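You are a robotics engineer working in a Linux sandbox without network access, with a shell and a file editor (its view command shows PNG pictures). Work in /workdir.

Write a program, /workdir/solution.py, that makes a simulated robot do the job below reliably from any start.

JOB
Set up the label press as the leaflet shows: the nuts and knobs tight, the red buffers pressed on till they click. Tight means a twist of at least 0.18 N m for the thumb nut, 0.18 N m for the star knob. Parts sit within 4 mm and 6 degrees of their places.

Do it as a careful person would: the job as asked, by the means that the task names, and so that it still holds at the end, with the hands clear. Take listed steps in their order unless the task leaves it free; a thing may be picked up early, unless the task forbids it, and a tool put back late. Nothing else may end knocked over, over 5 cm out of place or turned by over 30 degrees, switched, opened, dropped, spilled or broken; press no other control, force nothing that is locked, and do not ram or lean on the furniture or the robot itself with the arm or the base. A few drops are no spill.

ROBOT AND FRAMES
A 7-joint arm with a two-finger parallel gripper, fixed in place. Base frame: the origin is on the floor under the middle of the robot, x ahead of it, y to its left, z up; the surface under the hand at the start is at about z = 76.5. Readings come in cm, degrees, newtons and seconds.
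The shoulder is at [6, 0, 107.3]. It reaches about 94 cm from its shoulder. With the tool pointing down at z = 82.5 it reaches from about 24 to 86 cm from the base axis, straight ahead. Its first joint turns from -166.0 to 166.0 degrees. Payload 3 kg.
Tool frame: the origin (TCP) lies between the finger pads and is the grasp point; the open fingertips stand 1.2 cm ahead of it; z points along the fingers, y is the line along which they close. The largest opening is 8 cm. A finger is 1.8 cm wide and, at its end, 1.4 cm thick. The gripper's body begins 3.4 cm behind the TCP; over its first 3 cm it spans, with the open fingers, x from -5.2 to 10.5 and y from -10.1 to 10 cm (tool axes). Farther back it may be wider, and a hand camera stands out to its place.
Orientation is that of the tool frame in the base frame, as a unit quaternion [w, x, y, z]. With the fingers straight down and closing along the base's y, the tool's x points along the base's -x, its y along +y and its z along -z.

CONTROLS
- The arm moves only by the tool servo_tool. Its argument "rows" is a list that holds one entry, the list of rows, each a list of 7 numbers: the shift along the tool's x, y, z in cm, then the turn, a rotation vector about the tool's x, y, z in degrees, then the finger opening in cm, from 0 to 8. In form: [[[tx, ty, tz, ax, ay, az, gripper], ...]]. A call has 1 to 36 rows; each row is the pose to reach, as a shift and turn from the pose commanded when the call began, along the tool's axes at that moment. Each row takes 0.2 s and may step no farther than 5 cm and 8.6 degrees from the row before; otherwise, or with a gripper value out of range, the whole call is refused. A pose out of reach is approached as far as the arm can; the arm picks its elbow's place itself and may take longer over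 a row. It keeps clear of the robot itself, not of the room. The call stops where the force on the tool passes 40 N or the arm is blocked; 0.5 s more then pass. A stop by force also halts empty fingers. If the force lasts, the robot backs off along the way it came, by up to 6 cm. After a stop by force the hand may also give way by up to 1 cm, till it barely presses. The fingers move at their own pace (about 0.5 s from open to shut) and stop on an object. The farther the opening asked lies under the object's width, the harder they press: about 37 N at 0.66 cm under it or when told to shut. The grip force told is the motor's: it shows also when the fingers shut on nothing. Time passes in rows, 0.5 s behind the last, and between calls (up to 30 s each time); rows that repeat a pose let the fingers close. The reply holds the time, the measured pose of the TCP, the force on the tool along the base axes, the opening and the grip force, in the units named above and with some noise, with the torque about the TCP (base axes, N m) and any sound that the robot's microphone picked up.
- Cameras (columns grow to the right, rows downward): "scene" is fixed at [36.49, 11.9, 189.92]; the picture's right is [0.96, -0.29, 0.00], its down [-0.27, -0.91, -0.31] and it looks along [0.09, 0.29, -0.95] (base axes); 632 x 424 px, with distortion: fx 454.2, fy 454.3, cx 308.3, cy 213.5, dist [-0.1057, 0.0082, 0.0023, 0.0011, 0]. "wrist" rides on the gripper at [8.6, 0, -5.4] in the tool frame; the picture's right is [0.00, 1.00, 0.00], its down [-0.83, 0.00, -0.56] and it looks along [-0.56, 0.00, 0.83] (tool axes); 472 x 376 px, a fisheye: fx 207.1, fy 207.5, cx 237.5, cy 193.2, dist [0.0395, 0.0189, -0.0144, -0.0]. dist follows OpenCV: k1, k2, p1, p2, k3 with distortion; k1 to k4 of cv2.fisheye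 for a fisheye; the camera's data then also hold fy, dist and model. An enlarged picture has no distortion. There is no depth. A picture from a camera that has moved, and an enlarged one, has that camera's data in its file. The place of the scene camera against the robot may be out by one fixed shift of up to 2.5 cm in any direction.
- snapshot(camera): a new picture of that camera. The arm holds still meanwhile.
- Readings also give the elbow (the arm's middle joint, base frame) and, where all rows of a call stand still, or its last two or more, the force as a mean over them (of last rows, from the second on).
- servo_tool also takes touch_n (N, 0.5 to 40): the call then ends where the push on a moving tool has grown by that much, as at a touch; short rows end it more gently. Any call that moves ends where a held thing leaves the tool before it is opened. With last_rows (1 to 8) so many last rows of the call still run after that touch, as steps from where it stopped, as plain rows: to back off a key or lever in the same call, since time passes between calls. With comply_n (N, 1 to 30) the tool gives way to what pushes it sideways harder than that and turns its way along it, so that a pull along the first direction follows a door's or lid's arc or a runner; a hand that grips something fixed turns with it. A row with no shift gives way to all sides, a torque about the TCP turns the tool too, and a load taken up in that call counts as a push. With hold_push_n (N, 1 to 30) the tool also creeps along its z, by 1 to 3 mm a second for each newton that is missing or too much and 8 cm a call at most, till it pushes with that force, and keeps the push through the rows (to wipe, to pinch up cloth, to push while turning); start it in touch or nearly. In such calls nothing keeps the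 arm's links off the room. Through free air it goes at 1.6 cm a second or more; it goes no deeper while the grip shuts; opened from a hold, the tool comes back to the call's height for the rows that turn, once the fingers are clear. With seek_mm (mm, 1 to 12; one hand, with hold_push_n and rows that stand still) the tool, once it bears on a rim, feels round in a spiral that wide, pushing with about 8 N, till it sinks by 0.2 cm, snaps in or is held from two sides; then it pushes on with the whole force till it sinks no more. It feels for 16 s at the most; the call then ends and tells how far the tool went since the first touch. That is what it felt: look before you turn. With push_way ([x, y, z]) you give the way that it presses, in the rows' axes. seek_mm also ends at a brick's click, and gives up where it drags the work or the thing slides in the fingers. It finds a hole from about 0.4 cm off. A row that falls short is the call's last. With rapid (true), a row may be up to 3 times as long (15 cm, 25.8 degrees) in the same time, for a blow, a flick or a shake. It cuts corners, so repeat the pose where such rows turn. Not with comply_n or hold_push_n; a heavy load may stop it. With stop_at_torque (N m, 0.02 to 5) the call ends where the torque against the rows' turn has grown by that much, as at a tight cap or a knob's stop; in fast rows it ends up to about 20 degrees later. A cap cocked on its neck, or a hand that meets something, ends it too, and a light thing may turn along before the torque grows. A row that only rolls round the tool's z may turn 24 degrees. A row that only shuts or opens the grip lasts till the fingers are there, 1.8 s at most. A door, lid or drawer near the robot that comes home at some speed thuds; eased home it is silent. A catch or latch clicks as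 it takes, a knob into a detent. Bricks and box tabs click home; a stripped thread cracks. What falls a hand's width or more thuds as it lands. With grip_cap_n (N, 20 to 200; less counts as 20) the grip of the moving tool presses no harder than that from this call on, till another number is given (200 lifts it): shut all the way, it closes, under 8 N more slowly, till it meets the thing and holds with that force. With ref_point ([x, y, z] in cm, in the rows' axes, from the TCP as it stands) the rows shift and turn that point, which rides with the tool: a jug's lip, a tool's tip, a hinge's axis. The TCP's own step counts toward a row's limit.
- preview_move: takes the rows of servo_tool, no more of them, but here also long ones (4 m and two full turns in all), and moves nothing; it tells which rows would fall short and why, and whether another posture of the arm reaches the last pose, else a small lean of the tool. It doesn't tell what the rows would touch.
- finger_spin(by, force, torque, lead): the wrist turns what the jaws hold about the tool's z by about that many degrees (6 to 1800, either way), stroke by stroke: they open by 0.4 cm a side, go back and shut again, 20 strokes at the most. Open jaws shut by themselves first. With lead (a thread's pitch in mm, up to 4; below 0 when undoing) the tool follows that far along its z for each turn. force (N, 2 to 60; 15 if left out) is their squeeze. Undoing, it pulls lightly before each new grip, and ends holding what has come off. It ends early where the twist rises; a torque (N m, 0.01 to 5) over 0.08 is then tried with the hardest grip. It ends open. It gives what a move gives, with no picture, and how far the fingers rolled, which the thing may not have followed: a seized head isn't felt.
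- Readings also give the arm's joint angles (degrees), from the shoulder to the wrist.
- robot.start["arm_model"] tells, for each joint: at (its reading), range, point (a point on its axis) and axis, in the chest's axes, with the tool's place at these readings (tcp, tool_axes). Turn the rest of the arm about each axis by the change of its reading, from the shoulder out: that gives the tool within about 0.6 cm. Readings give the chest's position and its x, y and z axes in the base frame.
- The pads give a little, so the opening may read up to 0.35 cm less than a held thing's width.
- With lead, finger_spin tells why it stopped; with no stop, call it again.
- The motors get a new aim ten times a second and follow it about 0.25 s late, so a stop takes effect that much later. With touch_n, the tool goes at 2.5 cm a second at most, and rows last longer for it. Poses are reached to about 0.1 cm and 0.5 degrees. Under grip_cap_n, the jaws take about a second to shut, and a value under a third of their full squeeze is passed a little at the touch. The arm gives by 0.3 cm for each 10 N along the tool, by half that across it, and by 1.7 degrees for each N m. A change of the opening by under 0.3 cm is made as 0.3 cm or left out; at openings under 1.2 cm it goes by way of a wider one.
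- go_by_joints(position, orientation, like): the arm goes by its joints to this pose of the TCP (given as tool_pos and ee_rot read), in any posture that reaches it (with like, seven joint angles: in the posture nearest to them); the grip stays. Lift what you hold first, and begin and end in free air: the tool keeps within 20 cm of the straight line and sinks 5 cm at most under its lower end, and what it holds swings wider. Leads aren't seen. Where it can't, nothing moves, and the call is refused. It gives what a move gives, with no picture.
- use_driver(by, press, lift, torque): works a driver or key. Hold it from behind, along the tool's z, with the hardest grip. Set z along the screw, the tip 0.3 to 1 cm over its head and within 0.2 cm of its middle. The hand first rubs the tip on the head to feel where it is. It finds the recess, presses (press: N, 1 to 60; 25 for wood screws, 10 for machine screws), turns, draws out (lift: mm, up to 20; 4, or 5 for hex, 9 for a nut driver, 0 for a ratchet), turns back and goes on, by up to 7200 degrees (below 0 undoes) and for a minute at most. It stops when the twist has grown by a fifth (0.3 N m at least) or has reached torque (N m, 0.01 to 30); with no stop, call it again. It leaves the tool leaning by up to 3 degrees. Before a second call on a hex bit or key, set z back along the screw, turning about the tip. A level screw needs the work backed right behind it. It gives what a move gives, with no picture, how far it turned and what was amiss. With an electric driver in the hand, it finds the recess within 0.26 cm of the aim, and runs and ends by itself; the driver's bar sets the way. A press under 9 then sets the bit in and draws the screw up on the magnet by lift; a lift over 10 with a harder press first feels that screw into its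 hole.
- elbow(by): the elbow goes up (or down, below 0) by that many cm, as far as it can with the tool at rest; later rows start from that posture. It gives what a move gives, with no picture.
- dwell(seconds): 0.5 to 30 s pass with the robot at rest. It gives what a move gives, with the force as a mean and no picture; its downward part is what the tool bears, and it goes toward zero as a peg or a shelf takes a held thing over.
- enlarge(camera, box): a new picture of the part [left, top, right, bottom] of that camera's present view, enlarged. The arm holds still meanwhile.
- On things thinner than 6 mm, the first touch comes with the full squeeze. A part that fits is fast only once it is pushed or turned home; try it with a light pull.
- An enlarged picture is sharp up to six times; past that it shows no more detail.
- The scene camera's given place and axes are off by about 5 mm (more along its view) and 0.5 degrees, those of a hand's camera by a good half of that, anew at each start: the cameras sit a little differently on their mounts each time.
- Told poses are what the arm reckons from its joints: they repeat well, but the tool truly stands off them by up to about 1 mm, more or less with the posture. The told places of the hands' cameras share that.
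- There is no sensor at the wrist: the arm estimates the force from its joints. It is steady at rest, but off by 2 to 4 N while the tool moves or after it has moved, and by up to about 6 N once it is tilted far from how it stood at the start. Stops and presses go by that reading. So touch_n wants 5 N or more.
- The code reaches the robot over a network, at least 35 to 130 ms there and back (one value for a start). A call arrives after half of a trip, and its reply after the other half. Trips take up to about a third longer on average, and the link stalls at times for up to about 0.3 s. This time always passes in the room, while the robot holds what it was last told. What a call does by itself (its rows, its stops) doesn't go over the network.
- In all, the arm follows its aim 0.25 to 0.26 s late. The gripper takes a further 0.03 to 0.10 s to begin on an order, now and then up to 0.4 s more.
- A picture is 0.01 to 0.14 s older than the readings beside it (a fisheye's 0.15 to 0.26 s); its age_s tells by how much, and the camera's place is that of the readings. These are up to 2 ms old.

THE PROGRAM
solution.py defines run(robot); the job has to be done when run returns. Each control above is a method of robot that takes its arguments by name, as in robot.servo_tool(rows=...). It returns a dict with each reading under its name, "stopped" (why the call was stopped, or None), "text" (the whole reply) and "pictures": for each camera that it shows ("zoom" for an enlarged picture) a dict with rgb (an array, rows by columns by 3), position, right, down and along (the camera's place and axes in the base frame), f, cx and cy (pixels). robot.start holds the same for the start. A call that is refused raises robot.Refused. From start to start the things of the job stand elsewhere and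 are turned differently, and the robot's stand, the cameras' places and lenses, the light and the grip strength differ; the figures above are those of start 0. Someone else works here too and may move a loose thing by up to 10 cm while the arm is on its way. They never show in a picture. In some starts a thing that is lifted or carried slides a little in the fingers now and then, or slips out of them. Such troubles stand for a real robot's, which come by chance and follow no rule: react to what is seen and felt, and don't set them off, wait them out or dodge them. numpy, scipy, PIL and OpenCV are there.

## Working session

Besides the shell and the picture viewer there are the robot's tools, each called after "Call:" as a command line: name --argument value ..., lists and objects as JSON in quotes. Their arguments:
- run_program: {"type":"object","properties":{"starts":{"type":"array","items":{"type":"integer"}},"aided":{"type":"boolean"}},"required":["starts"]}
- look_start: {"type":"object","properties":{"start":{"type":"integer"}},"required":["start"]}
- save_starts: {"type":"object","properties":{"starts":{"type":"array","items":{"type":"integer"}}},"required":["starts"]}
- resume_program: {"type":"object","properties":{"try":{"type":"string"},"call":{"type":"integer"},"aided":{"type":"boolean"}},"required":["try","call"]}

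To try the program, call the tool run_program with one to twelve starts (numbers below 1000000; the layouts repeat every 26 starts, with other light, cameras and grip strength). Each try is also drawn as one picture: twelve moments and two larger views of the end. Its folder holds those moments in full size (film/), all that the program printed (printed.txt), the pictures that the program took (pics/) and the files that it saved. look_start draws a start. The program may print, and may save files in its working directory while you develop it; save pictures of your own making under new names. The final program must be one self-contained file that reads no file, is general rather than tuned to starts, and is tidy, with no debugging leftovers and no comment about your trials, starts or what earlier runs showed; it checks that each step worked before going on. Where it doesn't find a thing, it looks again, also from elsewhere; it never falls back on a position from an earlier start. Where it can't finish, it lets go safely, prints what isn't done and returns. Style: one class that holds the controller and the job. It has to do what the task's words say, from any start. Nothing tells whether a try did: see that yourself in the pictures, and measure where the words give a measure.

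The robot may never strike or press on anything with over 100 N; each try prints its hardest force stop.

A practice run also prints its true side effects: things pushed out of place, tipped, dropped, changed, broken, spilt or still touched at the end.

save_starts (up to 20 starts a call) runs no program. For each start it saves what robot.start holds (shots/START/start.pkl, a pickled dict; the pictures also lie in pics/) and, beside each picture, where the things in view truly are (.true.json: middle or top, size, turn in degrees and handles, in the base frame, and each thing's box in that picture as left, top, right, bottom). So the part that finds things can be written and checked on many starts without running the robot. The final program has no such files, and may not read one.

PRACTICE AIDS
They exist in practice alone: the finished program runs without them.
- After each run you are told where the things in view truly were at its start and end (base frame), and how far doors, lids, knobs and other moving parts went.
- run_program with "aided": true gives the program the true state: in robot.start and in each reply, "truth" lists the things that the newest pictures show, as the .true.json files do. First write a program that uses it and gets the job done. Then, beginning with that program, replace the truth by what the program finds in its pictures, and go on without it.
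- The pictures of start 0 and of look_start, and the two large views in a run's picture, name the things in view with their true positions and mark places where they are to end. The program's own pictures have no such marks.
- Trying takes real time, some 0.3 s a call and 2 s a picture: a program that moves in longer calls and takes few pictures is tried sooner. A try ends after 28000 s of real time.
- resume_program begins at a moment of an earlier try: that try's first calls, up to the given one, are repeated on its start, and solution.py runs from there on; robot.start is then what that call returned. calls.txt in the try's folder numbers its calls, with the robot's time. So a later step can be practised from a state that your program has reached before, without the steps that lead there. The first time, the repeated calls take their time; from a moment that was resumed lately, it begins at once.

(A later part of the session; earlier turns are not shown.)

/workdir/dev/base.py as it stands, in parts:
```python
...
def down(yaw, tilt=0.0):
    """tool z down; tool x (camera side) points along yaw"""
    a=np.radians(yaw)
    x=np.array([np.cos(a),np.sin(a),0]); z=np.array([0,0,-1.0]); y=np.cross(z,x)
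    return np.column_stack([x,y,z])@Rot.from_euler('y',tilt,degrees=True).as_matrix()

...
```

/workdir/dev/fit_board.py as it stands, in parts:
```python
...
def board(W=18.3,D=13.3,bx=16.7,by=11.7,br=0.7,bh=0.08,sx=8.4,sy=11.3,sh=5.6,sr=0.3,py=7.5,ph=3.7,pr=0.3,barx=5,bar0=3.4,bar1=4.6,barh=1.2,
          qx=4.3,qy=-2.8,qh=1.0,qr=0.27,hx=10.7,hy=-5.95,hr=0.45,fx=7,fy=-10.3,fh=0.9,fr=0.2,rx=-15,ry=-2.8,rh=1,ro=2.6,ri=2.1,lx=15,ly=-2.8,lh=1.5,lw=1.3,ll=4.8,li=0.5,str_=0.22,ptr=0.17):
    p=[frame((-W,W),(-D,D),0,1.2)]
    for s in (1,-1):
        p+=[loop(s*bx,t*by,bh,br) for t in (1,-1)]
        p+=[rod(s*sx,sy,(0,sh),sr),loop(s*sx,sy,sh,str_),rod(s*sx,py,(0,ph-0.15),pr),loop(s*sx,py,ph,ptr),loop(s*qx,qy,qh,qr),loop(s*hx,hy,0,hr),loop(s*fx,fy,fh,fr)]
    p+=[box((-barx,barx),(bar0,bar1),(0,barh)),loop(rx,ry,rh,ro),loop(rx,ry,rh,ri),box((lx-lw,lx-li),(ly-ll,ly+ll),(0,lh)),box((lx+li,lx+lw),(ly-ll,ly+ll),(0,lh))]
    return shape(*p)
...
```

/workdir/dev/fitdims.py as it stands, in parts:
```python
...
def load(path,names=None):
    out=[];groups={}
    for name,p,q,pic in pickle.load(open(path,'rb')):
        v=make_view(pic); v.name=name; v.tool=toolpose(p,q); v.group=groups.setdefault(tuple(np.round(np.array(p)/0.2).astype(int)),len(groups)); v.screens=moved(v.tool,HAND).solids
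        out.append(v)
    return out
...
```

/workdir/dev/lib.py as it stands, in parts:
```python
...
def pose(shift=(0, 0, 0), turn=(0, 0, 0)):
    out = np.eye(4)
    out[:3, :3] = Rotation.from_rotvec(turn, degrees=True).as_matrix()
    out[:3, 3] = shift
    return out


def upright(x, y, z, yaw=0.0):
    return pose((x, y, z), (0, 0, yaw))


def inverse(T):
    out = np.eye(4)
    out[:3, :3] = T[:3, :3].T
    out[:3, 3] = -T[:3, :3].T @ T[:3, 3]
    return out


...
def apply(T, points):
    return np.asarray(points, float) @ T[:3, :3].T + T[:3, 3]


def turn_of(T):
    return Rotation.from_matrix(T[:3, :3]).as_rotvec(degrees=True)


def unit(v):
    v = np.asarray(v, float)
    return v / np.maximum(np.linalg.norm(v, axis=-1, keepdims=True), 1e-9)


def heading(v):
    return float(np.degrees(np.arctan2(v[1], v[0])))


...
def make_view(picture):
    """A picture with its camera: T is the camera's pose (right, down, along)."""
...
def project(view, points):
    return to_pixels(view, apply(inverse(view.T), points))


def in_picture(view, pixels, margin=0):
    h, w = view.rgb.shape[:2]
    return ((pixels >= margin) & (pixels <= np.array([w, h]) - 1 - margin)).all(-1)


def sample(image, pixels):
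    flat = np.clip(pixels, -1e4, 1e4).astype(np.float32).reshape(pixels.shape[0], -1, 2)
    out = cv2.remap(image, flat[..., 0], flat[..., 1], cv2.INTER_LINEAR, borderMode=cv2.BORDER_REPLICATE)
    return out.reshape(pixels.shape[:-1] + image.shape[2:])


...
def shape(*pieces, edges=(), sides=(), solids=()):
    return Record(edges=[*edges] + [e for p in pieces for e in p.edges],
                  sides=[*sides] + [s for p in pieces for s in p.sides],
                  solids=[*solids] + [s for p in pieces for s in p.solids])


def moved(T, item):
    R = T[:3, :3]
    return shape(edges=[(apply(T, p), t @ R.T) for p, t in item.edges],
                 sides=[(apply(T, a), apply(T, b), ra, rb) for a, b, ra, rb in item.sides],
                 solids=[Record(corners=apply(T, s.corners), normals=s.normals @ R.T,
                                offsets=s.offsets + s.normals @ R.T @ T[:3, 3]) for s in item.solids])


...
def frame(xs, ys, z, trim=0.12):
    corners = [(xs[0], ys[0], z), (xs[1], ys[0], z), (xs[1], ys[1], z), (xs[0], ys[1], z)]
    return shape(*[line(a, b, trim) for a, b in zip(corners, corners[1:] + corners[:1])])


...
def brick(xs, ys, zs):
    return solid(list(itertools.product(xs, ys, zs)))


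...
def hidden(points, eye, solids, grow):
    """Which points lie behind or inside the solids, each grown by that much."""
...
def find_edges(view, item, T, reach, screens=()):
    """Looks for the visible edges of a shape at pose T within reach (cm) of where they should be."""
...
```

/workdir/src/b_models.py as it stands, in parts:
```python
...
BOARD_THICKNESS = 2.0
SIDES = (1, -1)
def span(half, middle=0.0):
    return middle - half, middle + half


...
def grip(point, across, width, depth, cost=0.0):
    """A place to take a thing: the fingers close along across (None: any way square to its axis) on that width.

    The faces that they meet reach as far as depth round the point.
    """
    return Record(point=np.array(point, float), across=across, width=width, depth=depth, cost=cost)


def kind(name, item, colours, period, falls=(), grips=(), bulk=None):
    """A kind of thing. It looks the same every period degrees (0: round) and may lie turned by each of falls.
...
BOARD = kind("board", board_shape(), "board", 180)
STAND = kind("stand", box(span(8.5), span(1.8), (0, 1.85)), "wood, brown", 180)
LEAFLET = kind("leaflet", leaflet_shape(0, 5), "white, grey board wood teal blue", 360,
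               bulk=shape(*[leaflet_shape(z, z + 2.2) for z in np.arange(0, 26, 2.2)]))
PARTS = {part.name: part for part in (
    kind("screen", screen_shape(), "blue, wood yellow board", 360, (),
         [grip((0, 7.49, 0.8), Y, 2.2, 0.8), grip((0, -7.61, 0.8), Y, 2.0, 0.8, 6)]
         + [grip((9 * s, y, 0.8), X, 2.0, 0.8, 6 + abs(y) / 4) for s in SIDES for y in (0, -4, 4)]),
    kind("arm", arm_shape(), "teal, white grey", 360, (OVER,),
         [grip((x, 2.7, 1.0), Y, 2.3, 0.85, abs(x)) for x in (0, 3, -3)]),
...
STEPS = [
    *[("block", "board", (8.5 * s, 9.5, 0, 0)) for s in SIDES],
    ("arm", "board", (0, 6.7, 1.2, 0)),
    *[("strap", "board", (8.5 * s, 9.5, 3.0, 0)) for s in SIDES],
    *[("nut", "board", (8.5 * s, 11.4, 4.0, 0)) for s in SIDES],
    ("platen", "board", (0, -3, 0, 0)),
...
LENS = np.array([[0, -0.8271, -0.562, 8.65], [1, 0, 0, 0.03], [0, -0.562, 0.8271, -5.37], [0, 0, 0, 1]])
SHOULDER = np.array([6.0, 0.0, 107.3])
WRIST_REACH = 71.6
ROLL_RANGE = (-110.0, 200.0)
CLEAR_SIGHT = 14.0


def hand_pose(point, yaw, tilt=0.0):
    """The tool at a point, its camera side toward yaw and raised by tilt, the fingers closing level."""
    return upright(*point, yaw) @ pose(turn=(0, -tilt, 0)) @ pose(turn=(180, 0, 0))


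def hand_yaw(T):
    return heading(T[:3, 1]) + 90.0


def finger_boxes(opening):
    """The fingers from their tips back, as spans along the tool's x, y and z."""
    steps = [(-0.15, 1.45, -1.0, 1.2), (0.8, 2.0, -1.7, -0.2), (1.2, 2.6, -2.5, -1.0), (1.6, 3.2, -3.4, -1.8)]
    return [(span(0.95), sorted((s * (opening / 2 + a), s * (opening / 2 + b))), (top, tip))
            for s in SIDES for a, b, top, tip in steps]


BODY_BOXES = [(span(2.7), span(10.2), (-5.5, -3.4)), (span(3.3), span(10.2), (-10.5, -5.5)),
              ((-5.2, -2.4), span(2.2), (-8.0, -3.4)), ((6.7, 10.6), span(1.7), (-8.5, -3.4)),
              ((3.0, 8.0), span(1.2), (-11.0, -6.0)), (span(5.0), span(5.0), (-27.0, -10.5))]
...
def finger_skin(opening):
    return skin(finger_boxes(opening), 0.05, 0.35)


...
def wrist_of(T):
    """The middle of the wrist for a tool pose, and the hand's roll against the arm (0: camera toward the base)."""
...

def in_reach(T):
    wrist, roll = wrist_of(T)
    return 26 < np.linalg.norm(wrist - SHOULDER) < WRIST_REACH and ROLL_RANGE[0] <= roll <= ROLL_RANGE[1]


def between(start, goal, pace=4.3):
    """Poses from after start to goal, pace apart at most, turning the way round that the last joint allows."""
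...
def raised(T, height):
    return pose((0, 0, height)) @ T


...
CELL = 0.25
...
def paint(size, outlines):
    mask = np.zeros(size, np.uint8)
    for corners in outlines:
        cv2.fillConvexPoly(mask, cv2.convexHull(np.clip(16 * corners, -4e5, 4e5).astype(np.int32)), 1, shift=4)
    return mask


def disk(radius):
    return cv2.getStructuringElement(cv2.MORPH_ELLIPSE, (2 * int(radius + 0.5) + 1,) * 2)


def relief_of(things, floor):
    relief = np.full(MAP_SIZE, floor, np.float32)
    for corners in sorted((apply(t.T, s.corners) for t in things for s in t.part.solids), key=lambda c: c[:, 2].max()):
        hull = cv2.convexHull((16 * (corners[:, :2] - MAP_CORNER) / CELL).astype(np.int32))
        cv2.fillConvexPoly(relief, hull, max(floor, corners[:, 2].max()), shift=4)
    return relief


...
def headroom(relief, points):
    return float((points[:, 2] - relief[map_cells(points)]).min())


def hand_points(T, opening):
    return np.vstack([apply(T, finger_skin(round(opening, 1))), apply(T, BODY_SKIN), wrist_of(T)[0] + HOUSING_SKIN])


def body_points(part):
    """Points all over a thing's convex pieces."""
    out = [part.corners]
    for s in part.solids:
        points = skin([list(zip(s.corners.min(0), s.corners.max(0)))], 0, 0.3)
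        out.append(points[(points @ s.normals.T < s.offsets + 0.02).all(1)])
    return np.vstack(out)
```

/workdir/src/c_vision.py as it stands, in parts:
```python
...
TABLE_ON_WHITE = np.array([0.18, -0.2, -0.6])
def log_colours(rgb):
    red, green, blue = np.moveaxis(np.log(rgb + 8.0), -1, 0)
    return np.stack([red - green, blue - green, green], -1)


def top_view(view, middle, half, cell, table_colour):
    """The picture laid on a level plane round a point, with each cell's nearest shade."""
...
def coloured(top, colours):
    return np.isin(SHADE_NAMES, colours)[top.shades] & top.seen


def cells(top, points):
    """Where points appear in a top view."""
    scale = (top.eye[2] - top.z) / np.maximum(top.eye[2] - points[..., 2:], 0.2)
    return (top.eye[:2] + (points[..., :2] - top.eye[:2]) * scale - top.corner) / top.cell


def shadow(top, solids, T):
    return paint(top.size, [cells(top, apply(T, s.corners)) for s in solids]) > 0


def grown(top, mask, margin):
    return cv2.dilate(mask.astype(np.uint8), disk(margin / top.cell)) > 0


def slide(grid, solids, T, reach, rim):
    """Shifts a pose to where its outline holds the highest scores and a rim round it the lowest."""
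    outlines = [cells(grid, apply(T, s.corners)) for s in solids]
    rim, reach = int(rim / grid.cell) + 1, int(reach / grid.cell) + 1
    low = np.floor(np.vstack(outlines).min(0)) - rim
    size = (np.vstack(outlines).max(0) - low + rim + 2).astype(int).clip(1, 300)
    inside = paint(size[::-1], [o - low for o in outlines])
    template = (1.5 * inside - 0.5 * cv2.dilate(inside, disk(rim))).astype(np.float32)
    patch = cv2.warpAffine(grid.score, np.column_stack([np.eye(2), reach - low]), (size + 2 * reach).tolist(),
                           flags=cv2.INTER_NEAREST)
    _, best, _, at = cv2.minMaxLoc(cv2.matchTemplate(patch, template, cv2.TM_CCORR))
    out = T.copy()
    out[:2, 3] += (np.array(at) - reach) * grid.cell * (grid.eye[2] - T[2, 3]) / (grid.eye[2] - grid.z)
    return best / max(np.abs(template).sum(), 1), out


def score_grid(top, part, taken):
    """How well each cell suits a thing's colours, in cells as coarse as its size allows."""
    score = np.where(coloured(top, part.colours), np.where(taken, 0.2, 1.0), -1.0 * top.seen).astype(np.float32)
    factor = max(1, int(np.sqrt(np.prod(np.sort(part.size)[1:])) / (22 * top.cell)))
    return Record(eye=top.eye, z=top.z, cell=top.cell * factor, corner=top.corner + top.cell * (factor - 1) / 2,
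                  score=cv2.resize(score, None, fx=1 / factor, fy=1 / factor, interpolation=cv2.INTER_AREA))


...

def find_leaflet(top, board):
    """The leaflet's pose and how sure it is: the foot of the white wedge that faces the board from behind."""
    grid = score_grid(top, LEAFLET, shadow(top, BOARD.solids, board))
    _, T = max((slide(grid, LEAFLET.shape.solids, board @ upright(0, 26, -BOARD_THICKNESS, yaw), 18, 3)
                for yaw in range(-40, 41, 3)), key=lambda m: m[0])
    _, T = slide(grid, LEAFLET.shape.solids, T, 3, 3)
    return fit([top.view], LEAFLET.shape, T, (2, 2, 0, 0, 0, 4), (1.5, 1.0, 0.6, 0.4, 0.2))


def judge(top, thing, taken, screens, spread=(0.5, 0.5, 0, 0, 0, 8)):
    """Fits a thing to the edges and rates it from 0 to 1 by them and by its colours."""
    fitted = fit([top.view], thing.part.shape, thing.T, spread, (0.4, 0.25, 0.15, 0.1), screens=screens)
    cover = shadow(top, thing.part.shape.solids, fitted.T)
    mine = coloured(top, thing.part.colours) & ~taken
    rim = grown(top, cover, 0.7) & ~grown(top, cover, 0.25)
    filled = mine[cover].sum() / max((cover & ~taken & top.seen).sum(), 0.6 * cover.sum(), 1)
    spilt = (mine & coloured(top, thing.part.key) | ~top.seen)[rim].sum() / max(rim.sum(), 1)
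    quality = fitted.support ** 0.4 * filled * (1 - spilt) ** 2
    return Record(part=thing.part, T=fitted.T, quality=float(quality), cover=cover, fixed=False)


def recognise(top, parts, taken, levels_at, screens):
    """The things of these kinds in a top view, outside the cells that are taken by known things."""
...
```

View /workdir/dev/m1.png

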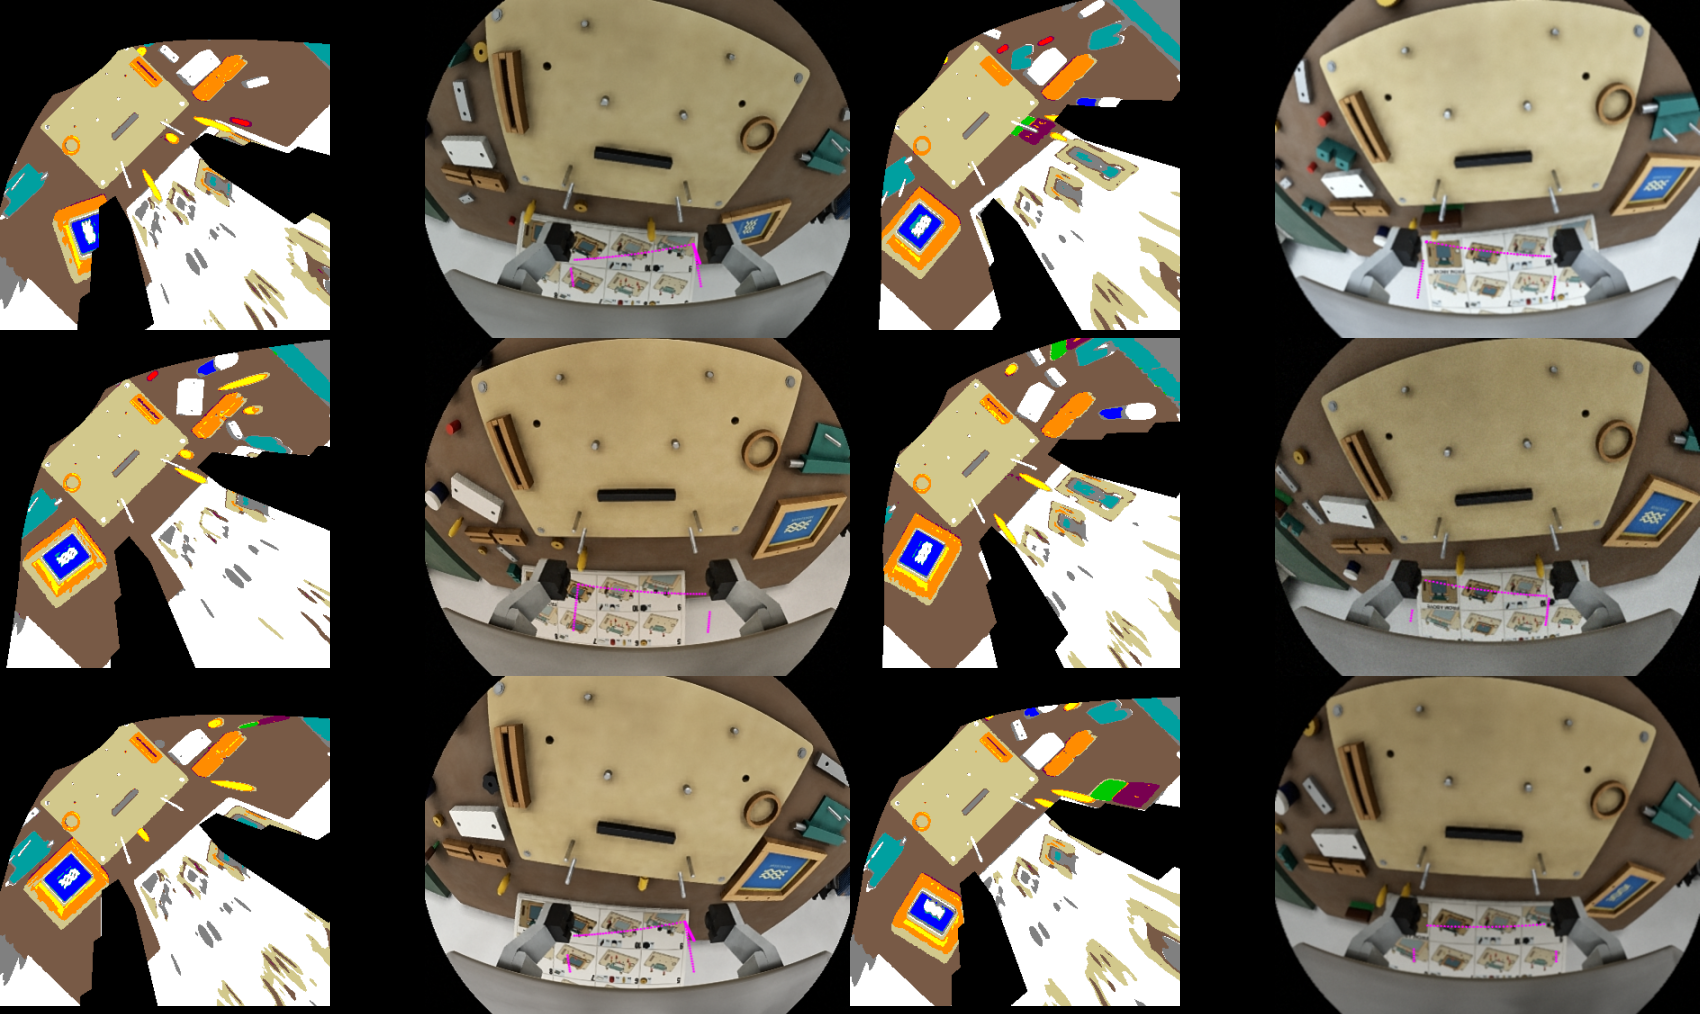

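```bash
cd /workdir; export OMP_NUM_THREADS=1 OPENBLAS_NUM_THREADS=1; python3 - <<'EOF'
s=open('src/c_vision.py').read()
a=s.index('def find_leaflet('); b=s.index('def judge(')
s=s[:a]+'''def find_board(top):
    """The pose in which the board's outline fits a top view best, but for a half turn."""
    grid = score_grid(top, BOARD, np.zeros(top.size, bool))
    middle = top.corner + top.cell * top.size[0] / 2
    return max((slide(grid, BOARD.solids[:1], upright(*middle, top.z, yaw), top.cell * top.size[0] / 2 - 20, 2)
                for yaw in range(0, 180, 3)), key=lambda m: m[0])


def find_leaflet(top, board):
    """Fits the leaflet to the white foot that faces the board from behind."""
    grid = score_grid(top, LEAFLET, shadow(top, BOARD.solids, board))
    foot = brick(span(21), (0, 3), (0, 0.1)).solids
    _, T = max((slide(grid, foot, board @ upright(0, 26, -BOARD_THICKNESS, yaw), 16, 3) for yaw in range(-40, 41, 2)),
               key=lambda m: m[0])
    return fit([top.view], LEAFLET.shape, T, (2, 2, 0, 0, 0, 4), (1.5, 1.0, 0.6, 0.4, 0.2))


def off_table(top):
    """The cells beyond the table's edges."""
    ground = cv2.morphologyEx(coloured(top, ["table", "board"]).astype(np.uint8), cv2.MORPH_OPEN, disk(0.5 / top.cell))
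    if not ground.any():
        return np.ones(top.size, bool)
    return ~grown(top, paint(top.size, [cv2.findNonZero(ground)[:, 0]]), 1.0)


'''+s[b:]
s=s.replace("max(1, int(np.sqrt(np.prod(np.sort(part.size)[1:])) / (22 * top.cell)))","int(np.clip(np.sqrt(np.prod(np.sort(part.size)[1:])) / 22, top.cell, 0.5) / top.cell)")
open('src/c_vision.py','w').write(s)
EOF
cat > src/d_job.py <<'EOF'


# ---------------------------------------------------------------- the robot and its job

BOARD_HEIGHT = 76.5
TILTS = (0, 10, -10, 20, -20, 25, 30, 35, 40)
SCREWED = ("nut", "knob")


def closing_yaws(thing, hold):
    """The headings of the hand with which the fingers close on a grip."""
    if hold.across is None and abs(thing.T[2, 2]) > 0.9:
        return np.arange(0, 360, 15)
    across = np.cross(thing.T[:3, 2], Z) if hold.across is None else thing.T[:3, :3] @ hold.across
    return [heading(across) + 90 * s for s in SIDES] if abs(across[2]) < 0.2 else []


def like_poses(part, T):
    """The poses in which a part serves as well as in T."""
    return [T @ upright(0, 0, 0, yaw) for yaw in range(0, 360, part.period if part.period > 90 else 15)]


def strain(T):
    """How awkward a pose is for the arm."""
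    wrist, roll = wrist_of(T)
    return (max(0, np.linalg.norm(wrist - SHOULDER) - 70) * 0.6 + max(0, abs(roll - 45) - 140) / 15
            + np.degrees(np.arccos(np.clip(-T[2, 2], -1, 1))) / 10)


class LabelPress:
    """Finds the parts of the label press and puts them together as the leaflet shows."""

    def __init__(self, robot):
        self.robot = robot
        self.read(robot.start)
        self.opening = 8.0
        self.lens = LENS.copy()
        self.lens[:3, 3] = apply(inverse(self.tool), robot.start["pictures"]["wrist"]["position"])
        self.mount = np.eye(4)
        self.table = BOARD_HEIGHT - BOARD_THICKNESS
        self.table_colour = None
        self.board = None
        self.things = []
        self.held = None
        self.done = 0

    # ------------------------------------------------------------ moving

    def read(self, reply):
        self.reply = reply
        self.tool = np.eye(4)
        self.tool[:3, :3] = Rotation.from_quat(np.roll(reply["ee_rot"], -1)).as_matrix()
        self.tool[:3, 3] = reply["tool_pos"]
        return reply

    def follow(self, poses, **options):
        """Goes through the poses; False if something stopped it."""
        for first in range(0, len(poses), 35):
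            steps = [inverse(self.tool) @ T for T in poses[first:first + 35]]
            rows = [[*map(float, step[:3, 3]), *map(float, turn_of(step)), float(self.opening)] for step in steps]
            if self.read(self.robot.servo_tool(rows=[rows], **options))["stopped"]:
                print("   stopped:", self.reply["stopped"][:150])  # dev
                return False
        return True

    def move(self, goal, pace=4.3, **options):
        return self.follow(between(self.tool, goal, pace) + [goal], **options)

    def set_fingers(self, opening):
        self.opening = opening
        self.follow([self.tool] * 3)

    def relief(self, margin=0.0, without=(), extra=()):
        relief = relief_of([t for t in self.things if not any(t is w for w in without)] + list(extra), self.table)
        return cv2.dilate(relief, disk(margin / CELL)) if margin else relief

    def moving_points(self, T):
        points = [hand_points(T, self.held.hold.width if self.held else self.opening)]
        if self.held:
            points.append(apply(T @ self.held.inside, self.held.points))
        return np.vstack(points)

    def route(self, goal, relief):
        """Poses that lead straight up, across above everything, and straight down to the goal."""
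        def drawn_in(T):
            outward = (T[:3, 3] - SHOULDER) * (1, 1, 0)
            return pose(-unit(outward) * np.clip(np.linalg.norm(outward) - 58, 0, 20)) @ T

        def legs(stops):
            return [T for a, b in zip(stops, stops[1:]) for T in between(a, b)]

        def at_least(T, z):
            return raised(T, max(0, z - T[2, 3]))

        options = []
        for detour in ([], [drawn_in(self.tool)], [drawn_in(goal)], [drawn_in(self.tool), drawn_in(goal)]):
            stops = [self.tool, *detour, goal]
            z = max(T[2, 3] - headroom(relief, self.moving_points(T)) for T in [self.tool] + legs(stops)) + 1.5
            stops = [at_least(T, z) for T in stops]
            poses = legs([self.tool, stops[0]]) + stops[:1] + legs(stops) + stops[-1:] + legs([stops[-1], goal])
            options.append((10 * sum(not in_reach(T, 0.3) for T in poses) + z + 0.3 * len(poses), poses))
        return min(options, key=lambda option: option[0])[1]

    def travel(self, goal):
        return self.follow(self.route(goal, self.relief(1.0)) + [goal])

    # ------------------------------------------------------------ looking

    def view_of(self, picture):
        view = make_view(picture)
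        self.tool = view.T @ inverse(self.lens)
        view.T = view.T @ self.mount
        boxes = finger_boxes(self.reply["width"]) + BODY_BOXES[:2]
        view.hand = moved(self.tool, shape(*[brick(*spans) for spans in boxes])).solids
        return view

    def snapshot(self):
        return self.view_of(self.robot.snapshot(camera="wrist")["pictures"]["wrist"])

    def enlarge(self, middle, half):
        middle = np.clip(middle, half, PICTURE_SIZE - half)
        frame_box = [int(v) for v in (*(middle - half), *(middle + half))]
        return self.view_of(self.robot.enlarge(camera="wrist", box=frame_box)["pictures"]["zoom"])

    def close_up(self, points):
        """A picture that holds these points."""
        wide = make_view(self.robot.start["pictures"]["wrist"])
        wide.T = self.tool @ self.lens @ self.mount
        pixels = project(wide, points).clip(0, PICTURE_SIZE)
        half = max(np.ptp(pixels, axis=0).max() / 2 + 12, 40)
        return self.snapshot() if half > 140 else self.enlarge((pixels.min(0) + pixels.max(0)) / 2, half)

    def eye_pose(self, point, distance, yaw, tilt, sight=CLEAR_SIGHT):
        """The tool pose from which the camera sees a point clear of the fingers."""
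        T = hand_pose((0, 0, 0), yaw, tilt)
        ray = np.array([-np.sin(np.radians(sight)), 0, np.cos(np.radians(sight))])
        T[:3, 3] = point - T[:3, :3] @ (distance * ray + self.lens[:3, 3])
        return T

    def look_at(self, point, distance, turn=0.0):
        """Brings the camera over a point, turned by about that much from how it stands."""
        relief = self.relief(2.0)
        options = sorted((abs(change) / 90 + abs(tilt - CLEAR_SIGHT) / 12 + extra / 3, change, tilt, extra)
                         for change in range(-180, 180, 15) for tilt in (0, 14, 28, 40) for extra in (0, 6, 12))
        for _, change, tilt, extra in options:
            T = self.eye_pose(point, distance + extra, hand_yaw(self.tool) + turn + change, tilt)
            if in_reach(T) and headroom(relief, self.moving_points(T)) > 2.5:
                return self.travel(T)
        return False

    def calibrate(self):
        """Finds the board, and with it how the camera sits on the hand."""
        view = self.view_of(self.robot.start["pictures"]["wrist"])
        places = [(x, y, BOARD_HEIGHT) for x, y in ((45, 35), (55, 0), (10, 55), (45, -35))]
        while True:
            self.table_colour = np.median(log_colours(view.rgb[PALM].reshape(-1, 3)), 0) + TABLE_ON_WHITE
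            merit, T = find_board(top_view(view, (*self.tool[:2, 3], BOARD_HEIGHT), 70, 0.5, self.table_colour))
            if merit > 0.5 and self.study_board(T):
                return
            if not places:
                raise RuntimeError("the board was not found")
            self.look_at(T[:3, 3] if merit > 0.2 and len(places) == 4 else np.array(places[-1]), 40)
            places.pop()
            view = self.snapshot()

    def study_board(self, T):
        """Looks at the board from all sides and fits its pose together with the camera's mount."""
        loose = (1, 1, 1, 0, 0, 3)
        self.mount = np.eye(4)
        self.look_at(T[:3, 3], 38)
        wide, close = [self.snapshot()], []
        _, T = find_board(top_view(wide[0], T[:3, 3], 40, 0.5, self.table_colour))
        T = fit(wide, BOARD_RIM, T, loose, (1.5, 1.0, 0.6, 0.3)).T
        self.things = [Record(part=BOARD, T=T, fixed=True)]
        facing = heading(T[:3, 3] - SHOULDER) + 180
        for roll, tilt, distance in ((-90, 0, 27), (0, -10, 22), (0, 25, 30), (90, 25, 22), (180, 28, 28), (180, 0, 20)):
            eye = self.eye_pose(T[:3, 3], distance, facing + roll, tilt, 20)
            if in_reach(eye) and self.move(eye):
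                wide.append(self.snapshot())
                close.append(self.enlarge(PICTURE_SIZE / 2 - (0, 70), 110))
        rough = fit(wide, BOARD_RIM, T, loose, (1.8, 1.4, 1.0, 0.7, 0.5, 0.3), mount_spread=(0.5,) * 6)
        for view in close:
            view.T = view.T @ rough.mount
        T = max((fit(wide, BOARD.shape, rough.T @ upright(0, 0, 0, yaw), loose, (0.2,)) for yaw in (0, 180)),
                key=lambda fitted: fitted.support).T
        fine = fit(wide + close, BOARD.shape, T, loose, (0.3, 0.2, 0.15, 0.1, 0.06), mount_spread=(0.5,) * 6)
        print("board", fine.T[:3, 3].round(2), "support %.2f" % fine.support)  # dev
        if fine.support < 0.6 or len(close) < 4:
            return False
        self.mount, self.table = rough.mount @ fine.mount, fine.T[2, 3] - BOARD_THICKNESS
        self.board = Record(part=BOARD, T=fine.T, fixed=True)
        self.things = [self.board]
        beside = apply(fine.T, [(x * s, y, -BOARD_THICKNESS) for s in SIDES for x in range(21, 28) for y in range(-15, 16)])
        colours = []
        for view in wide:
            pixels = project(view, beside)
            seen = in_picture(view, pixels) & ~hidden(beside, view.T[:3, 3], view.hand, 0)
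            colours.append(log_colours(sample(view.rgb, pixels[None])[0][seen]))
        self.table_colour = np.median(np.vstack(colours), 0)
        return True

    def on_table(self, x, y):
        return apply(self.board.T, (x, y, -BOARD_THICKNESS))

    def levels_at(self, place, margin):
        """The heights at which a thing may lie at a place."""
        beyond = (np.abs(apply(inverse(self.board.T), (*place, 0))[:2]) - BOARD.size[:2] / 2).max()
        return [self.table] * int(beyond > -margin) + [self.table + BOARD_THICKNESS] * int(beyond <= margin)

    def screens(self, point, radius, without=None):
        """The solids near a point that may hide something."""
        solids = [s for t in self.things if t is not without for s in moved(t.T, shape(solids=t.part.solids)).solids]
        return [s for s in solids if np.linalg.norm(np.clip(point, s.corners.min(0), s.corners.max(0)) - point) < radius]

    def scan(self, point, distance, turn=0.0):
        """Looks at the table round a point and brings the list of things up to date."""
        if not self.look_at(point, distance, turn):
            return
        view = self.enlarge(PICTURE_SIZE / 2 - (0, 70), 125)
        height = view.T[2, 3] - self.table
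        top = top_view(view, (*point[:2], self.table), 0.85 * height, 0.05 + 0.002 * height, self.table_colour)
        taken = off_table(top)
        for thing in self.things:
            if thing.fixed:
                taken |= grown(top, shadow(top, thing.part.solids[thing is self.board:], thing.T), 0.2)
        screens = moved(self.board.T, shape(solids=BOARD.solids[:1])).solids
        kept, doubtful = [], []
        for thing in self.things:
            if thing.fixed or not in_view(top, thing):
                kept.append(thing)
            else:
                checked = judge(top, thing, taken, screens, (0.2, 0.2, 0, 0, 0, 3))
                (kept if checked.quality > 0.72 else doubtful).append(checked if checked.quality > 0.72 else thing)
        for thing in kept:
            if not thing.fixed:
                taken |= grown(top, shadow(top, thing.part.solids, thing.T), 0.25)
        self.things = kept + recognise(top, [STAND, *PARTS.values()], taken, self.levels_at, screens)
        for thing in self.things[len(kept):]:
            taken |= thing.cover
        for thing in doubtful:
            if (coloured(top, thing.part.colours) & ~taken)[shadow(top, thing.part.solids, thing.T)].mean() > 0.4:
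                thing.quality = min(thing.quality, 0.5)
                self.things.append(thing)

    def survey(self, turn=0.0):
        """Looks over the whole table."""
        for x, y, distance in ((-36, 6, 40), (0, -4, 36), (30, -6, 32), (46, 4, 32), (34, 20, 34), (0, 16, 36)):
            self.scan(self.on_table(x, y), distance, turn)
            turn = 0.0

    def find_leaflet(self):
        for turn in (0, 90, 90):
            self.look_at(self.on_table(0, 20), 42, turn)
            found = find_leaflet(top_view(self.snapshot(), self.on_table(0, 25), 55, 0.3, self.table_colour), self.board.T)
            print("leaflet", (inverse(self.board.T) @ found.T)[:2, 3].round(1), "support %.2f" % found.support)  # dev
            if found.support > 0.5:
                self.things.append(Record(part=LEAFLET, T=found.T, fixed=True))
                return
        raise RuntimeError("the leaflet was not found")

    def loose(self, name):
        return [t for t in self.things if t.part.name == name and not t.fixed]

    def placed(self, name):
        return next(t for t in self.things if t.part.name == name and t.fixed)

    def forget(self, thing):
        self.things = [t for t in self.things if t is not thing]

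    # ------------------------------------------------------------ planning

    def grasps(self, thing, without=()):
        """The ways to take a thing, the best first."""
        relief = self.relief(without=without)
        roomy = np.maximum(relief, self.relief(0.6, without=[thing, *without]))
        out = []
        for hold in thing.part.grips:
            point, opening = apply(thing.T, hold.point), min(8.0, hold.width + 1.4)
            for yaw, tilt in itertools.product(closing_yaws(thing, hold), TILTS):
                T = hand_pose(point, yaw, tilt)
                if not in_reach(raised(T, 0.5)):
                    continue
                points = hand_points(T, opening)
                least = max(0.0, 0.08 - headroom(relief, points))
                most = point[2] + hold.depth - 0.7 - apply(T, finger_skin(round(opening, 1)))[:, 2].min()
                for lift in np.arange(least, min(most, least + 1.0), 0.3):
                    cost = hold.cost + strain(T) + 0.8 * lift + 1.5 * (headroom(roomy, points) + lift < 0)
                    out.append(Record(T=raised(T, lift), hold=hold, opening=opening, cost=cost))
        return sorted(out, key=lambda grasp: grasp.cost)

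    def plan(self, thing, goals, without=()):
        """The best grasp with which a thing can be brought to one of the goals, or None."""
        relief = self.relief(without=[thing, *without], extra=[Record(part=thing.part, T=goals[0])])
        roomy = np.maximum(relief, self.relief(0.5, without=[thing, *without]))
        best = None
        for grasp in self.grasps(thing, without):
            if best and grasp.cost > best.cost:
                break
            for goal in goals:
                T = goal @ inverse(thing.T) @ grasp.T
                cost = grasp.cost + strain(T) + abs(wrist_of(T)[1] - wrist_of(grasp.T)[1]) / 400
                if thing.part.name in SCREWED:
                    cost += abs(wrist_of(T)[1] - 180) / 60 + 100 * (T[2, 2] > -0.999)
                if cost > min(60, best.cost if best else 60) or abs(T[2, 1]) > 0.1 or not in_reach(T):
                    continue
                points = hand_points(T, min(8.0, grasp.hold.width + 1.0))
                cost += 1.5 * (headroom(roomy, points) < 0)
                if headroom(relief, points) > 0.03 and not (best and cost > best.cost):
                    best = Record(grasp=grasp, goal=goal, cost=cost)
        return best

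    # ------------------------------------------------------------ handling

    def holding(self):
        return self.held is not None and abs(self.reply["width"] - self.held.hold.width) < 0.6

    def pick(self, thing, grasp):
        """Takes a thing up; False if it is no longer there or the fingers miss it."""
        part, inside = thing.part, inverse(grasp.T) @ thing.T
        self.opening = grasp.opening
        if not self.travel(raised(grasp.T, apply(thing.T, part.corners)[:, 2].max() + 3.0 - grasp.T[2, 3])):
            return False
        middle = apply(thing.T, part.middle)
        seen = fit([self.close_up(apply(thing.T, part.corners))], part.shape, thing.T, (0.2, 0.2, 0, 0, 0, 3),
                   (0.3, 0.2, 0.1, 0.06), screens=self.screens(middle, 10, thing))
        print("  pick", part.name, "support %.2f" % seen.support, seen.change.round(2)[[0, 1, 5]], "tilt %.0f" % np.degrees(np.arccos(-grasp.T[2, 2])), "roll %.0f" % wrist_of(grasp.T)[1], "w", grasp.hold.width, "cost %.1f" % grasp.cost)  # dev
        if seen.support < 0.35:
            return False
        thing.T = seen.T
        goal = thing.T @ inverse(inside)
        above = raised(goal, self.tool[2, 3] - goal[2, 3] - 0.6)
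        if not self.follow([above] + between(above, goal, 0.5) + [goal] * 2, touch_n=10):
            self.move(above)
            return False
        inside = inverse(self.tool) @ thing.T
        inside[1, 3] -= apply(inside, grasp.hold.point)[1]
        self.set_fingers(0.0)
        self.held = Record(part=part, hold=grasp.hold, inside=inside, points=body_points(part))
        print("   width", self.reply["width"], "grip", self.reply["grip_force"], "F", self.reply["force"])  # dev
        if not self.holding():
            self.held = None
            self.set_fingers(grasp.opening)
            self.move(above)
            return False
        self.forget(thing)
        return self.move(raised(self.tool, 2.0), 0.7)

    def check_hold(self):
        """Measures how the held part sits in the fingers."""
        part = self.held.part
        view = self.close_up(apply(self.tool @ self.held.inside, part.corners))
        seen = fit([view], part.shape, self.tool @ self.held.inside, (0.15, 0.1, 0.03, 1, 1, 2),
                   (0.3, 0.2, 0.12, 0.08, 0.05), self.tool[:3, :3])
        print("   in hand support %.2f" % seen.support, seen.change.round(2))  # dev
        self.held.inside = inverse(self.tool) @ seen.T
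        return seen.support > 0.3

    def gap_to(self, goal):
        return float((self.tool @ self.held.inside)[2, 3] - goal[2, 3])

    def lower(self, goal, force=7):
        """Lowers the held part on to its goal till it touches; tells how far above the goal it stopped."""
        seat = goal @ inverse(self.held.inside)
        start = raised(seat, self.tool[2, 3] - seat[2, 3] - 0.15)
        self.follow([start] + between(start, raised(seat, -0.6), 0.2), touch_n=force)
        print("   lowered: gap %.2f" % self.gap_to(goal), "off", (inverse(goal) @ self.tool @ self.held.inside)[:2, 3].round(2), turn_of(inverse(goal) @ self.tool @ self.held.inside).round(1), "F", self.reply["force"])  # dev
        return self.gap_to(goal)

    def feel_in(self, force=10):
        """Feels round for the hole, pressing straight down."""
        self.follow([self.tool] * 3, hold_push_n=force, seek_mm=3, push_way=[float(v) for v in -self.tool[2, :3]])
        print("   seek:", self.reply["text"][-250:])  # dev

    def hover(self, goal):
        """Brings the held part just over everything that it is to slide on to."""
        entry = -headroom(self.relief(0.6), apply(goal, self.held.points))
        if not self.travel(raised(goal, entry + 1.0) @ inverse(self.held.inside)) or not self.holding():
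            return False
        self.check_hold()
        return self.move(raised(goal, entry + 0.35) @ inverse(self.held.inside), 0.4)

    def let_go(self):
        """Opens the fingers a little and lifts them clear."""
        thing = Record(part=self.held.part, T=self.tool @ self.held.inside, fixed=False, quality=0.6)
        self.set_fingers(min(8.0, self.held.hold.width + 1.0))
        self.held = None
        self.things.append(thing)
        self.move(raised(self.tool, apply(thing.T, thing.part.corners)[:, 2].max() + 3.5 - self.tool[2, 3]), 1.5)
        return thing

    def confirm(self, thing, goal):
        """Whether a thing is seen to sit at its goal; if so, it counts as fixed."""
        part = thing.part
        self.opening = 8.0
        self.follow([self.tool] * 3)
        seen = fit([self.close_up(apply(goal, part.corners))], part.shape, thing.T, (0.15, 0.15, 0.05, 1, 1, 3),
                   (0.3, 0.2, 0.1, 0.06), screens=self.screens(goal[:3, 3], 12, thing))
        error = inverse(goal) @ seen.T
        print("   placed support %.2f" % seen.support, error[:3, 3].round(2), turn_of(error).round(1))  # dev
        thing.T, thing.fixed = pose(seen.T[:3, 3] * (1, 1, 0) + goal[:3, 3] * Z, turn_of(seen.T) * Z), True
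        thing.T = upright(*seen.T[:2, 3], goal[2, 3], heading(seen.T[:3, 0]))
        return True

    def install(self, name, goal):
        part = PARTS[name]
        goals = like_poses(part, goal)
        for attempt in range(3):
            plans = [(self.plan(t, goals), t) for t in self.loose(name)]
            thing = min(plans, key=lambda p: p[0].cost if p[0] else 100)[1]
            middle = apply(thing.T, part.middle)
            self.scan(middle, 18 + part.size.max())
            thing = min(self.loose(name), key=lambda t: np.linalg.norm(apply(t.T, part.middle) - middle))
            plan = self.plan(thing, goals)
            if plan is None:
                raise RuntimeError("no plan for " + name)
            if not self.pick(thing, plan.grasp):
                continue
            if not self.hover(plan.goal):
                raise RuntimeError("lost " + name)
            gap = self.lower(plan.goal)
            if name in SCREWED:
                raise RuntimeError("screw")
            if gap > 0.25:
                self.feel_in()
                gap = self.lower(plan.goal)
            if gap > 0.25:
                raise RuntimeError("stuck " + name)
            return self.confirm(self.let_go(), plan.goal)
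        raise RuntimeError("could not pick " + name)

    def step(self):
        name, host, place = STEPS[self.done]
        print("STEP", self.done, name, "t", self.reply["time"])  # dev
        self.install(name, self.placed(host).T @ upright(*place))
        self.done += 1

    def work(self):
        self.calibrate()
        self.move(raised(self.tool, 12))
        self.find_leaflet()
        self.survey()
        print([(t.part.name, round(t.quality, 2)) for t in self.things if not t.fixed])  # dev
        while self.done < len(STEPS):
            self.step()


def run(robot):
    LabelPress(robot).work()
EOF
python3 - <<'EOF'
s=open('src/b_models.py').read()
s=s.replace('''def in_reach(T):
    wrist, roll = wrist_of(T)
    return 26 < np.linalg.norm(wrist - SHOULDER) < WRIST_REACH and ROLL_RANGE[0] <= roll <= ROLL_RANGE[1]''','''def in_reach(T, slack=0.0):
    wrist, roll = wrist_of(T)
    return 26 < np.linalg.norm(wrist - SHOULDER) < WRIST_REACH + slack and abs(roll - 45) < ROLL_SPAN + 20 * slack''')
s=s.replace("ROLL_RANGE = (-110.0, 200.0)","ROLL_SPAN = 155.0")
s=s.replace("CLEAR_SIGHT = 14.0","CLEAR_SIGHT = 14.0\nPICTURE_SIZE = np.array([472, 376])\nPALM = np.s_[345:372, 150:320]")
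s=s.replace('STAND = kind(','BOARD_RIM = frame(span(18.46), span(13.46), 0, 1.2)\nSTAND = kind(')
open('src/b_models.py','w').write(s)
s=open('src/c_vision.py').read()
s=s.replace('''def grown(''','''def in_view(top, thing):
    """Whether all of a thing would show in a top view."""
    at = np.rint(cells(top, apply(thing.T, thing.part.corners))).astype(int)
    return bool(((at > 5) & (at < top.size[0] - 5)).all() and grown(top, ~top.seen, 0.5)[at[:, 1], at[:, 0]].sum() == 0)


def grown(''')
s=s.replace("size = (np.vstack(outlines).max(0) - low + rim + 2).astype(int).clip(1, 300)","size = (np.vstack(outlines).max(0) - low + rim + 2).astype(int).clip(1, 400)")
open('src/c_vision.py','w').write(s)
EOF
cat > dev/hooks.py <<'EOF'


# ======== development hooks
import pickle, base64, traceback, time as _time
_fit = fit
_LOG = dict(fits=[], n=0, quiet=0)
def _draw(view, items, screens=()):
    im = np.ascontiguousarray(view.rgb[:, :, ::-1])
    for item, T in items:
        e = find_edges(view, item, T, 0.01, [*view.hand, *screens])
        if len(e.index):
            for p in project(view, apply(T, e.points)):
                cv2.circle(im, (int(p[0] * 16), int(p[1] * 16)), 12, (255, 0, 255), -1, cv2.LINE_AA, 4)
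    return im
def _slim(v):
    return {k: x for k, x in vars(v).items() if k != "light"}
def fit(views, item, T, *a, **k):
    out = _fit(views, item, T, *a, **k)
    import sys as _s
    who = _s._getframe(1).f_code.co_name
    if who not in ("judge", "study_board"):
        name = next((n for n, p in PARTS.items() if p.shape is item), "x")
        tag = "f%03d_%s_%s" % (_LOG["n"], who, name)
        cv2.imwrite(tag + ".jpg", _draw(views[-1], [(item, out.T)], k.get("screens", ())))
        pickle.dump(dict(views=[_slim(v) for v in views], name=name, T=T, a=a, k=k, out=out, tool=_LOG["job"].tool), open(tag + ".pkl", "wb"))
    return out
class _Counter:
    def __init__(s, robot): s._r = robot
    def __getattr__(s, n):
        x = getattr(s._r, n)
        if n in ("start", "Refused"): return x
        def call(**k):
            _LOG["n"] += 1
            return x(**k)
        return call
def _pack(job):
    d = {k: v for k, v in vars(job).items() if k not in ("robot", "reply", "things", "board", "held", "tool")}
    def one(t): return {**{k: v for k, v in vars(t).items() if k not in ("cover",)}, "part": t.part.name}
    d["things"] = [one(t) for t in job.things]
    d["held"] = one(job.held) if job.held else None
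    d["n"] = _LOG["n"]
    return d
def _unpack(job, d):
    kinds = {**PARTS, "board": BOARD, "stand": STAND, "leaflet": LEAFLET}
    d = dict(d); _LOG["n"] = d.pop("n")
    def one(t): return Record(**{**t, "part": kinds[t["part"]]})
    vars(job).update(d)
    job.things = [one(t) for t in d["things"]]
    job.held = one(d["held"]) if d["held"] else None
    job.board = job.things[0]
class DevPress(LabelPress):
    def save(self, tag):
        pickle.dump(_pack(self), open("state_%03d_%s.pkl" % (_LOG["n"], tag), "wb"))
    def step(self):
        self.save("step%d" % self.done)
        return super().step()
    def lower(self, *a, **k):
        self.save("lower")
        return super().lower(*a, **k)
    def enlarge(self, *a):
        self._view = super().enlarge(*a); v = self._view; del self._view; _LOG["view"] = v
        return v
    def view_of(self, picture):
        return super().view_of(picture)
    def scan(self, point, *a, **k):
        before = _pack(self); t = _time.process_time()
        out = super().scan(point, *a, **k)
        v = _LOG["view"]
        cv2.imwrite("f%03d_scan.jpg" % _LOG["n"], _draw(v, [(t.part.shape, t.T) for t in self.things if not t.fixed]))
        pickle.dump(dict(view=_slim(v), before=before, point=point, cpu=_time.process_time() - t), open("f%03d_scan.pkl" % _LOG["n"], "wb"))
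        return out
def run(robot):
    real = robot
    if STATE:
        d = pickle.loads(base64.b64decode(STATE))
        class R: pass
        start = dict(robot.start); start["pictures"] = {"wrist": d.pop("wrist")}
        robot = _Counter(robot); robot.start = start
        if "ee_rot" not in start: start.update(real.dwell(seconds=0.5), pictures=start["pictures"])
        job = DevPress(robot); _LOG["job"] = job; _unpack(job, d)
        if "experiment" in globals(): return experiment(job)
        job.calibrate = job.find_leaflet = lambda: None
        job.prepare = lambda: None
        if hasattr(job, "resume"): return job.resume()
        while job.done < len(STEPS): job.step()
    else:
        job = DevPress(_Counter(robot)); _LOG["job"] = job
        try:
            job.work()
        finally:
            job.save("end")
EOF
cat > dev/build.py <<'EOF'
"""build.py [final] | [state.pkl [experiment.py]]"""
import sys,pickle,base64,re,numpy as np
src=''.join(open(f'/workdir/src/{n}.py').read() for n in ('a_geo','b_models','c_vision','d_job'))
a=sys.argv[1:]
if a and a[0]=='final':
    out=''.join(l for l in src.splitlines(True) if not l.rstrip().endswith('# dev'))
else:
    state=None
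    if a:
        d=pickle.load(open(a[0],'rb')); w=dict(pickle.load(open('/workdir/shots/0/start.pkl','rb'))['pictures']['wrist']); w['rgb']=np.zeros((4,4,3),np.uint8); d['wrist']=w
        state=base64.b64encode(pickle.dumps(d)).decode(); print('resume at call',d['n'])
    out=src+open('/workdir/dev/hooks.py').read()+f'\nSTATE = {state!r}\n'+(open(a[1]).read() if len(a)>1 else '')
open('/workdir/solution.py','w').write(out); open('/workdir/dev/lib.py','w').write(src)
compile(out,'solution','exec')
EOF
python3 dev/build.py; python3 -c "import solution"
```

```text
(no output)
```

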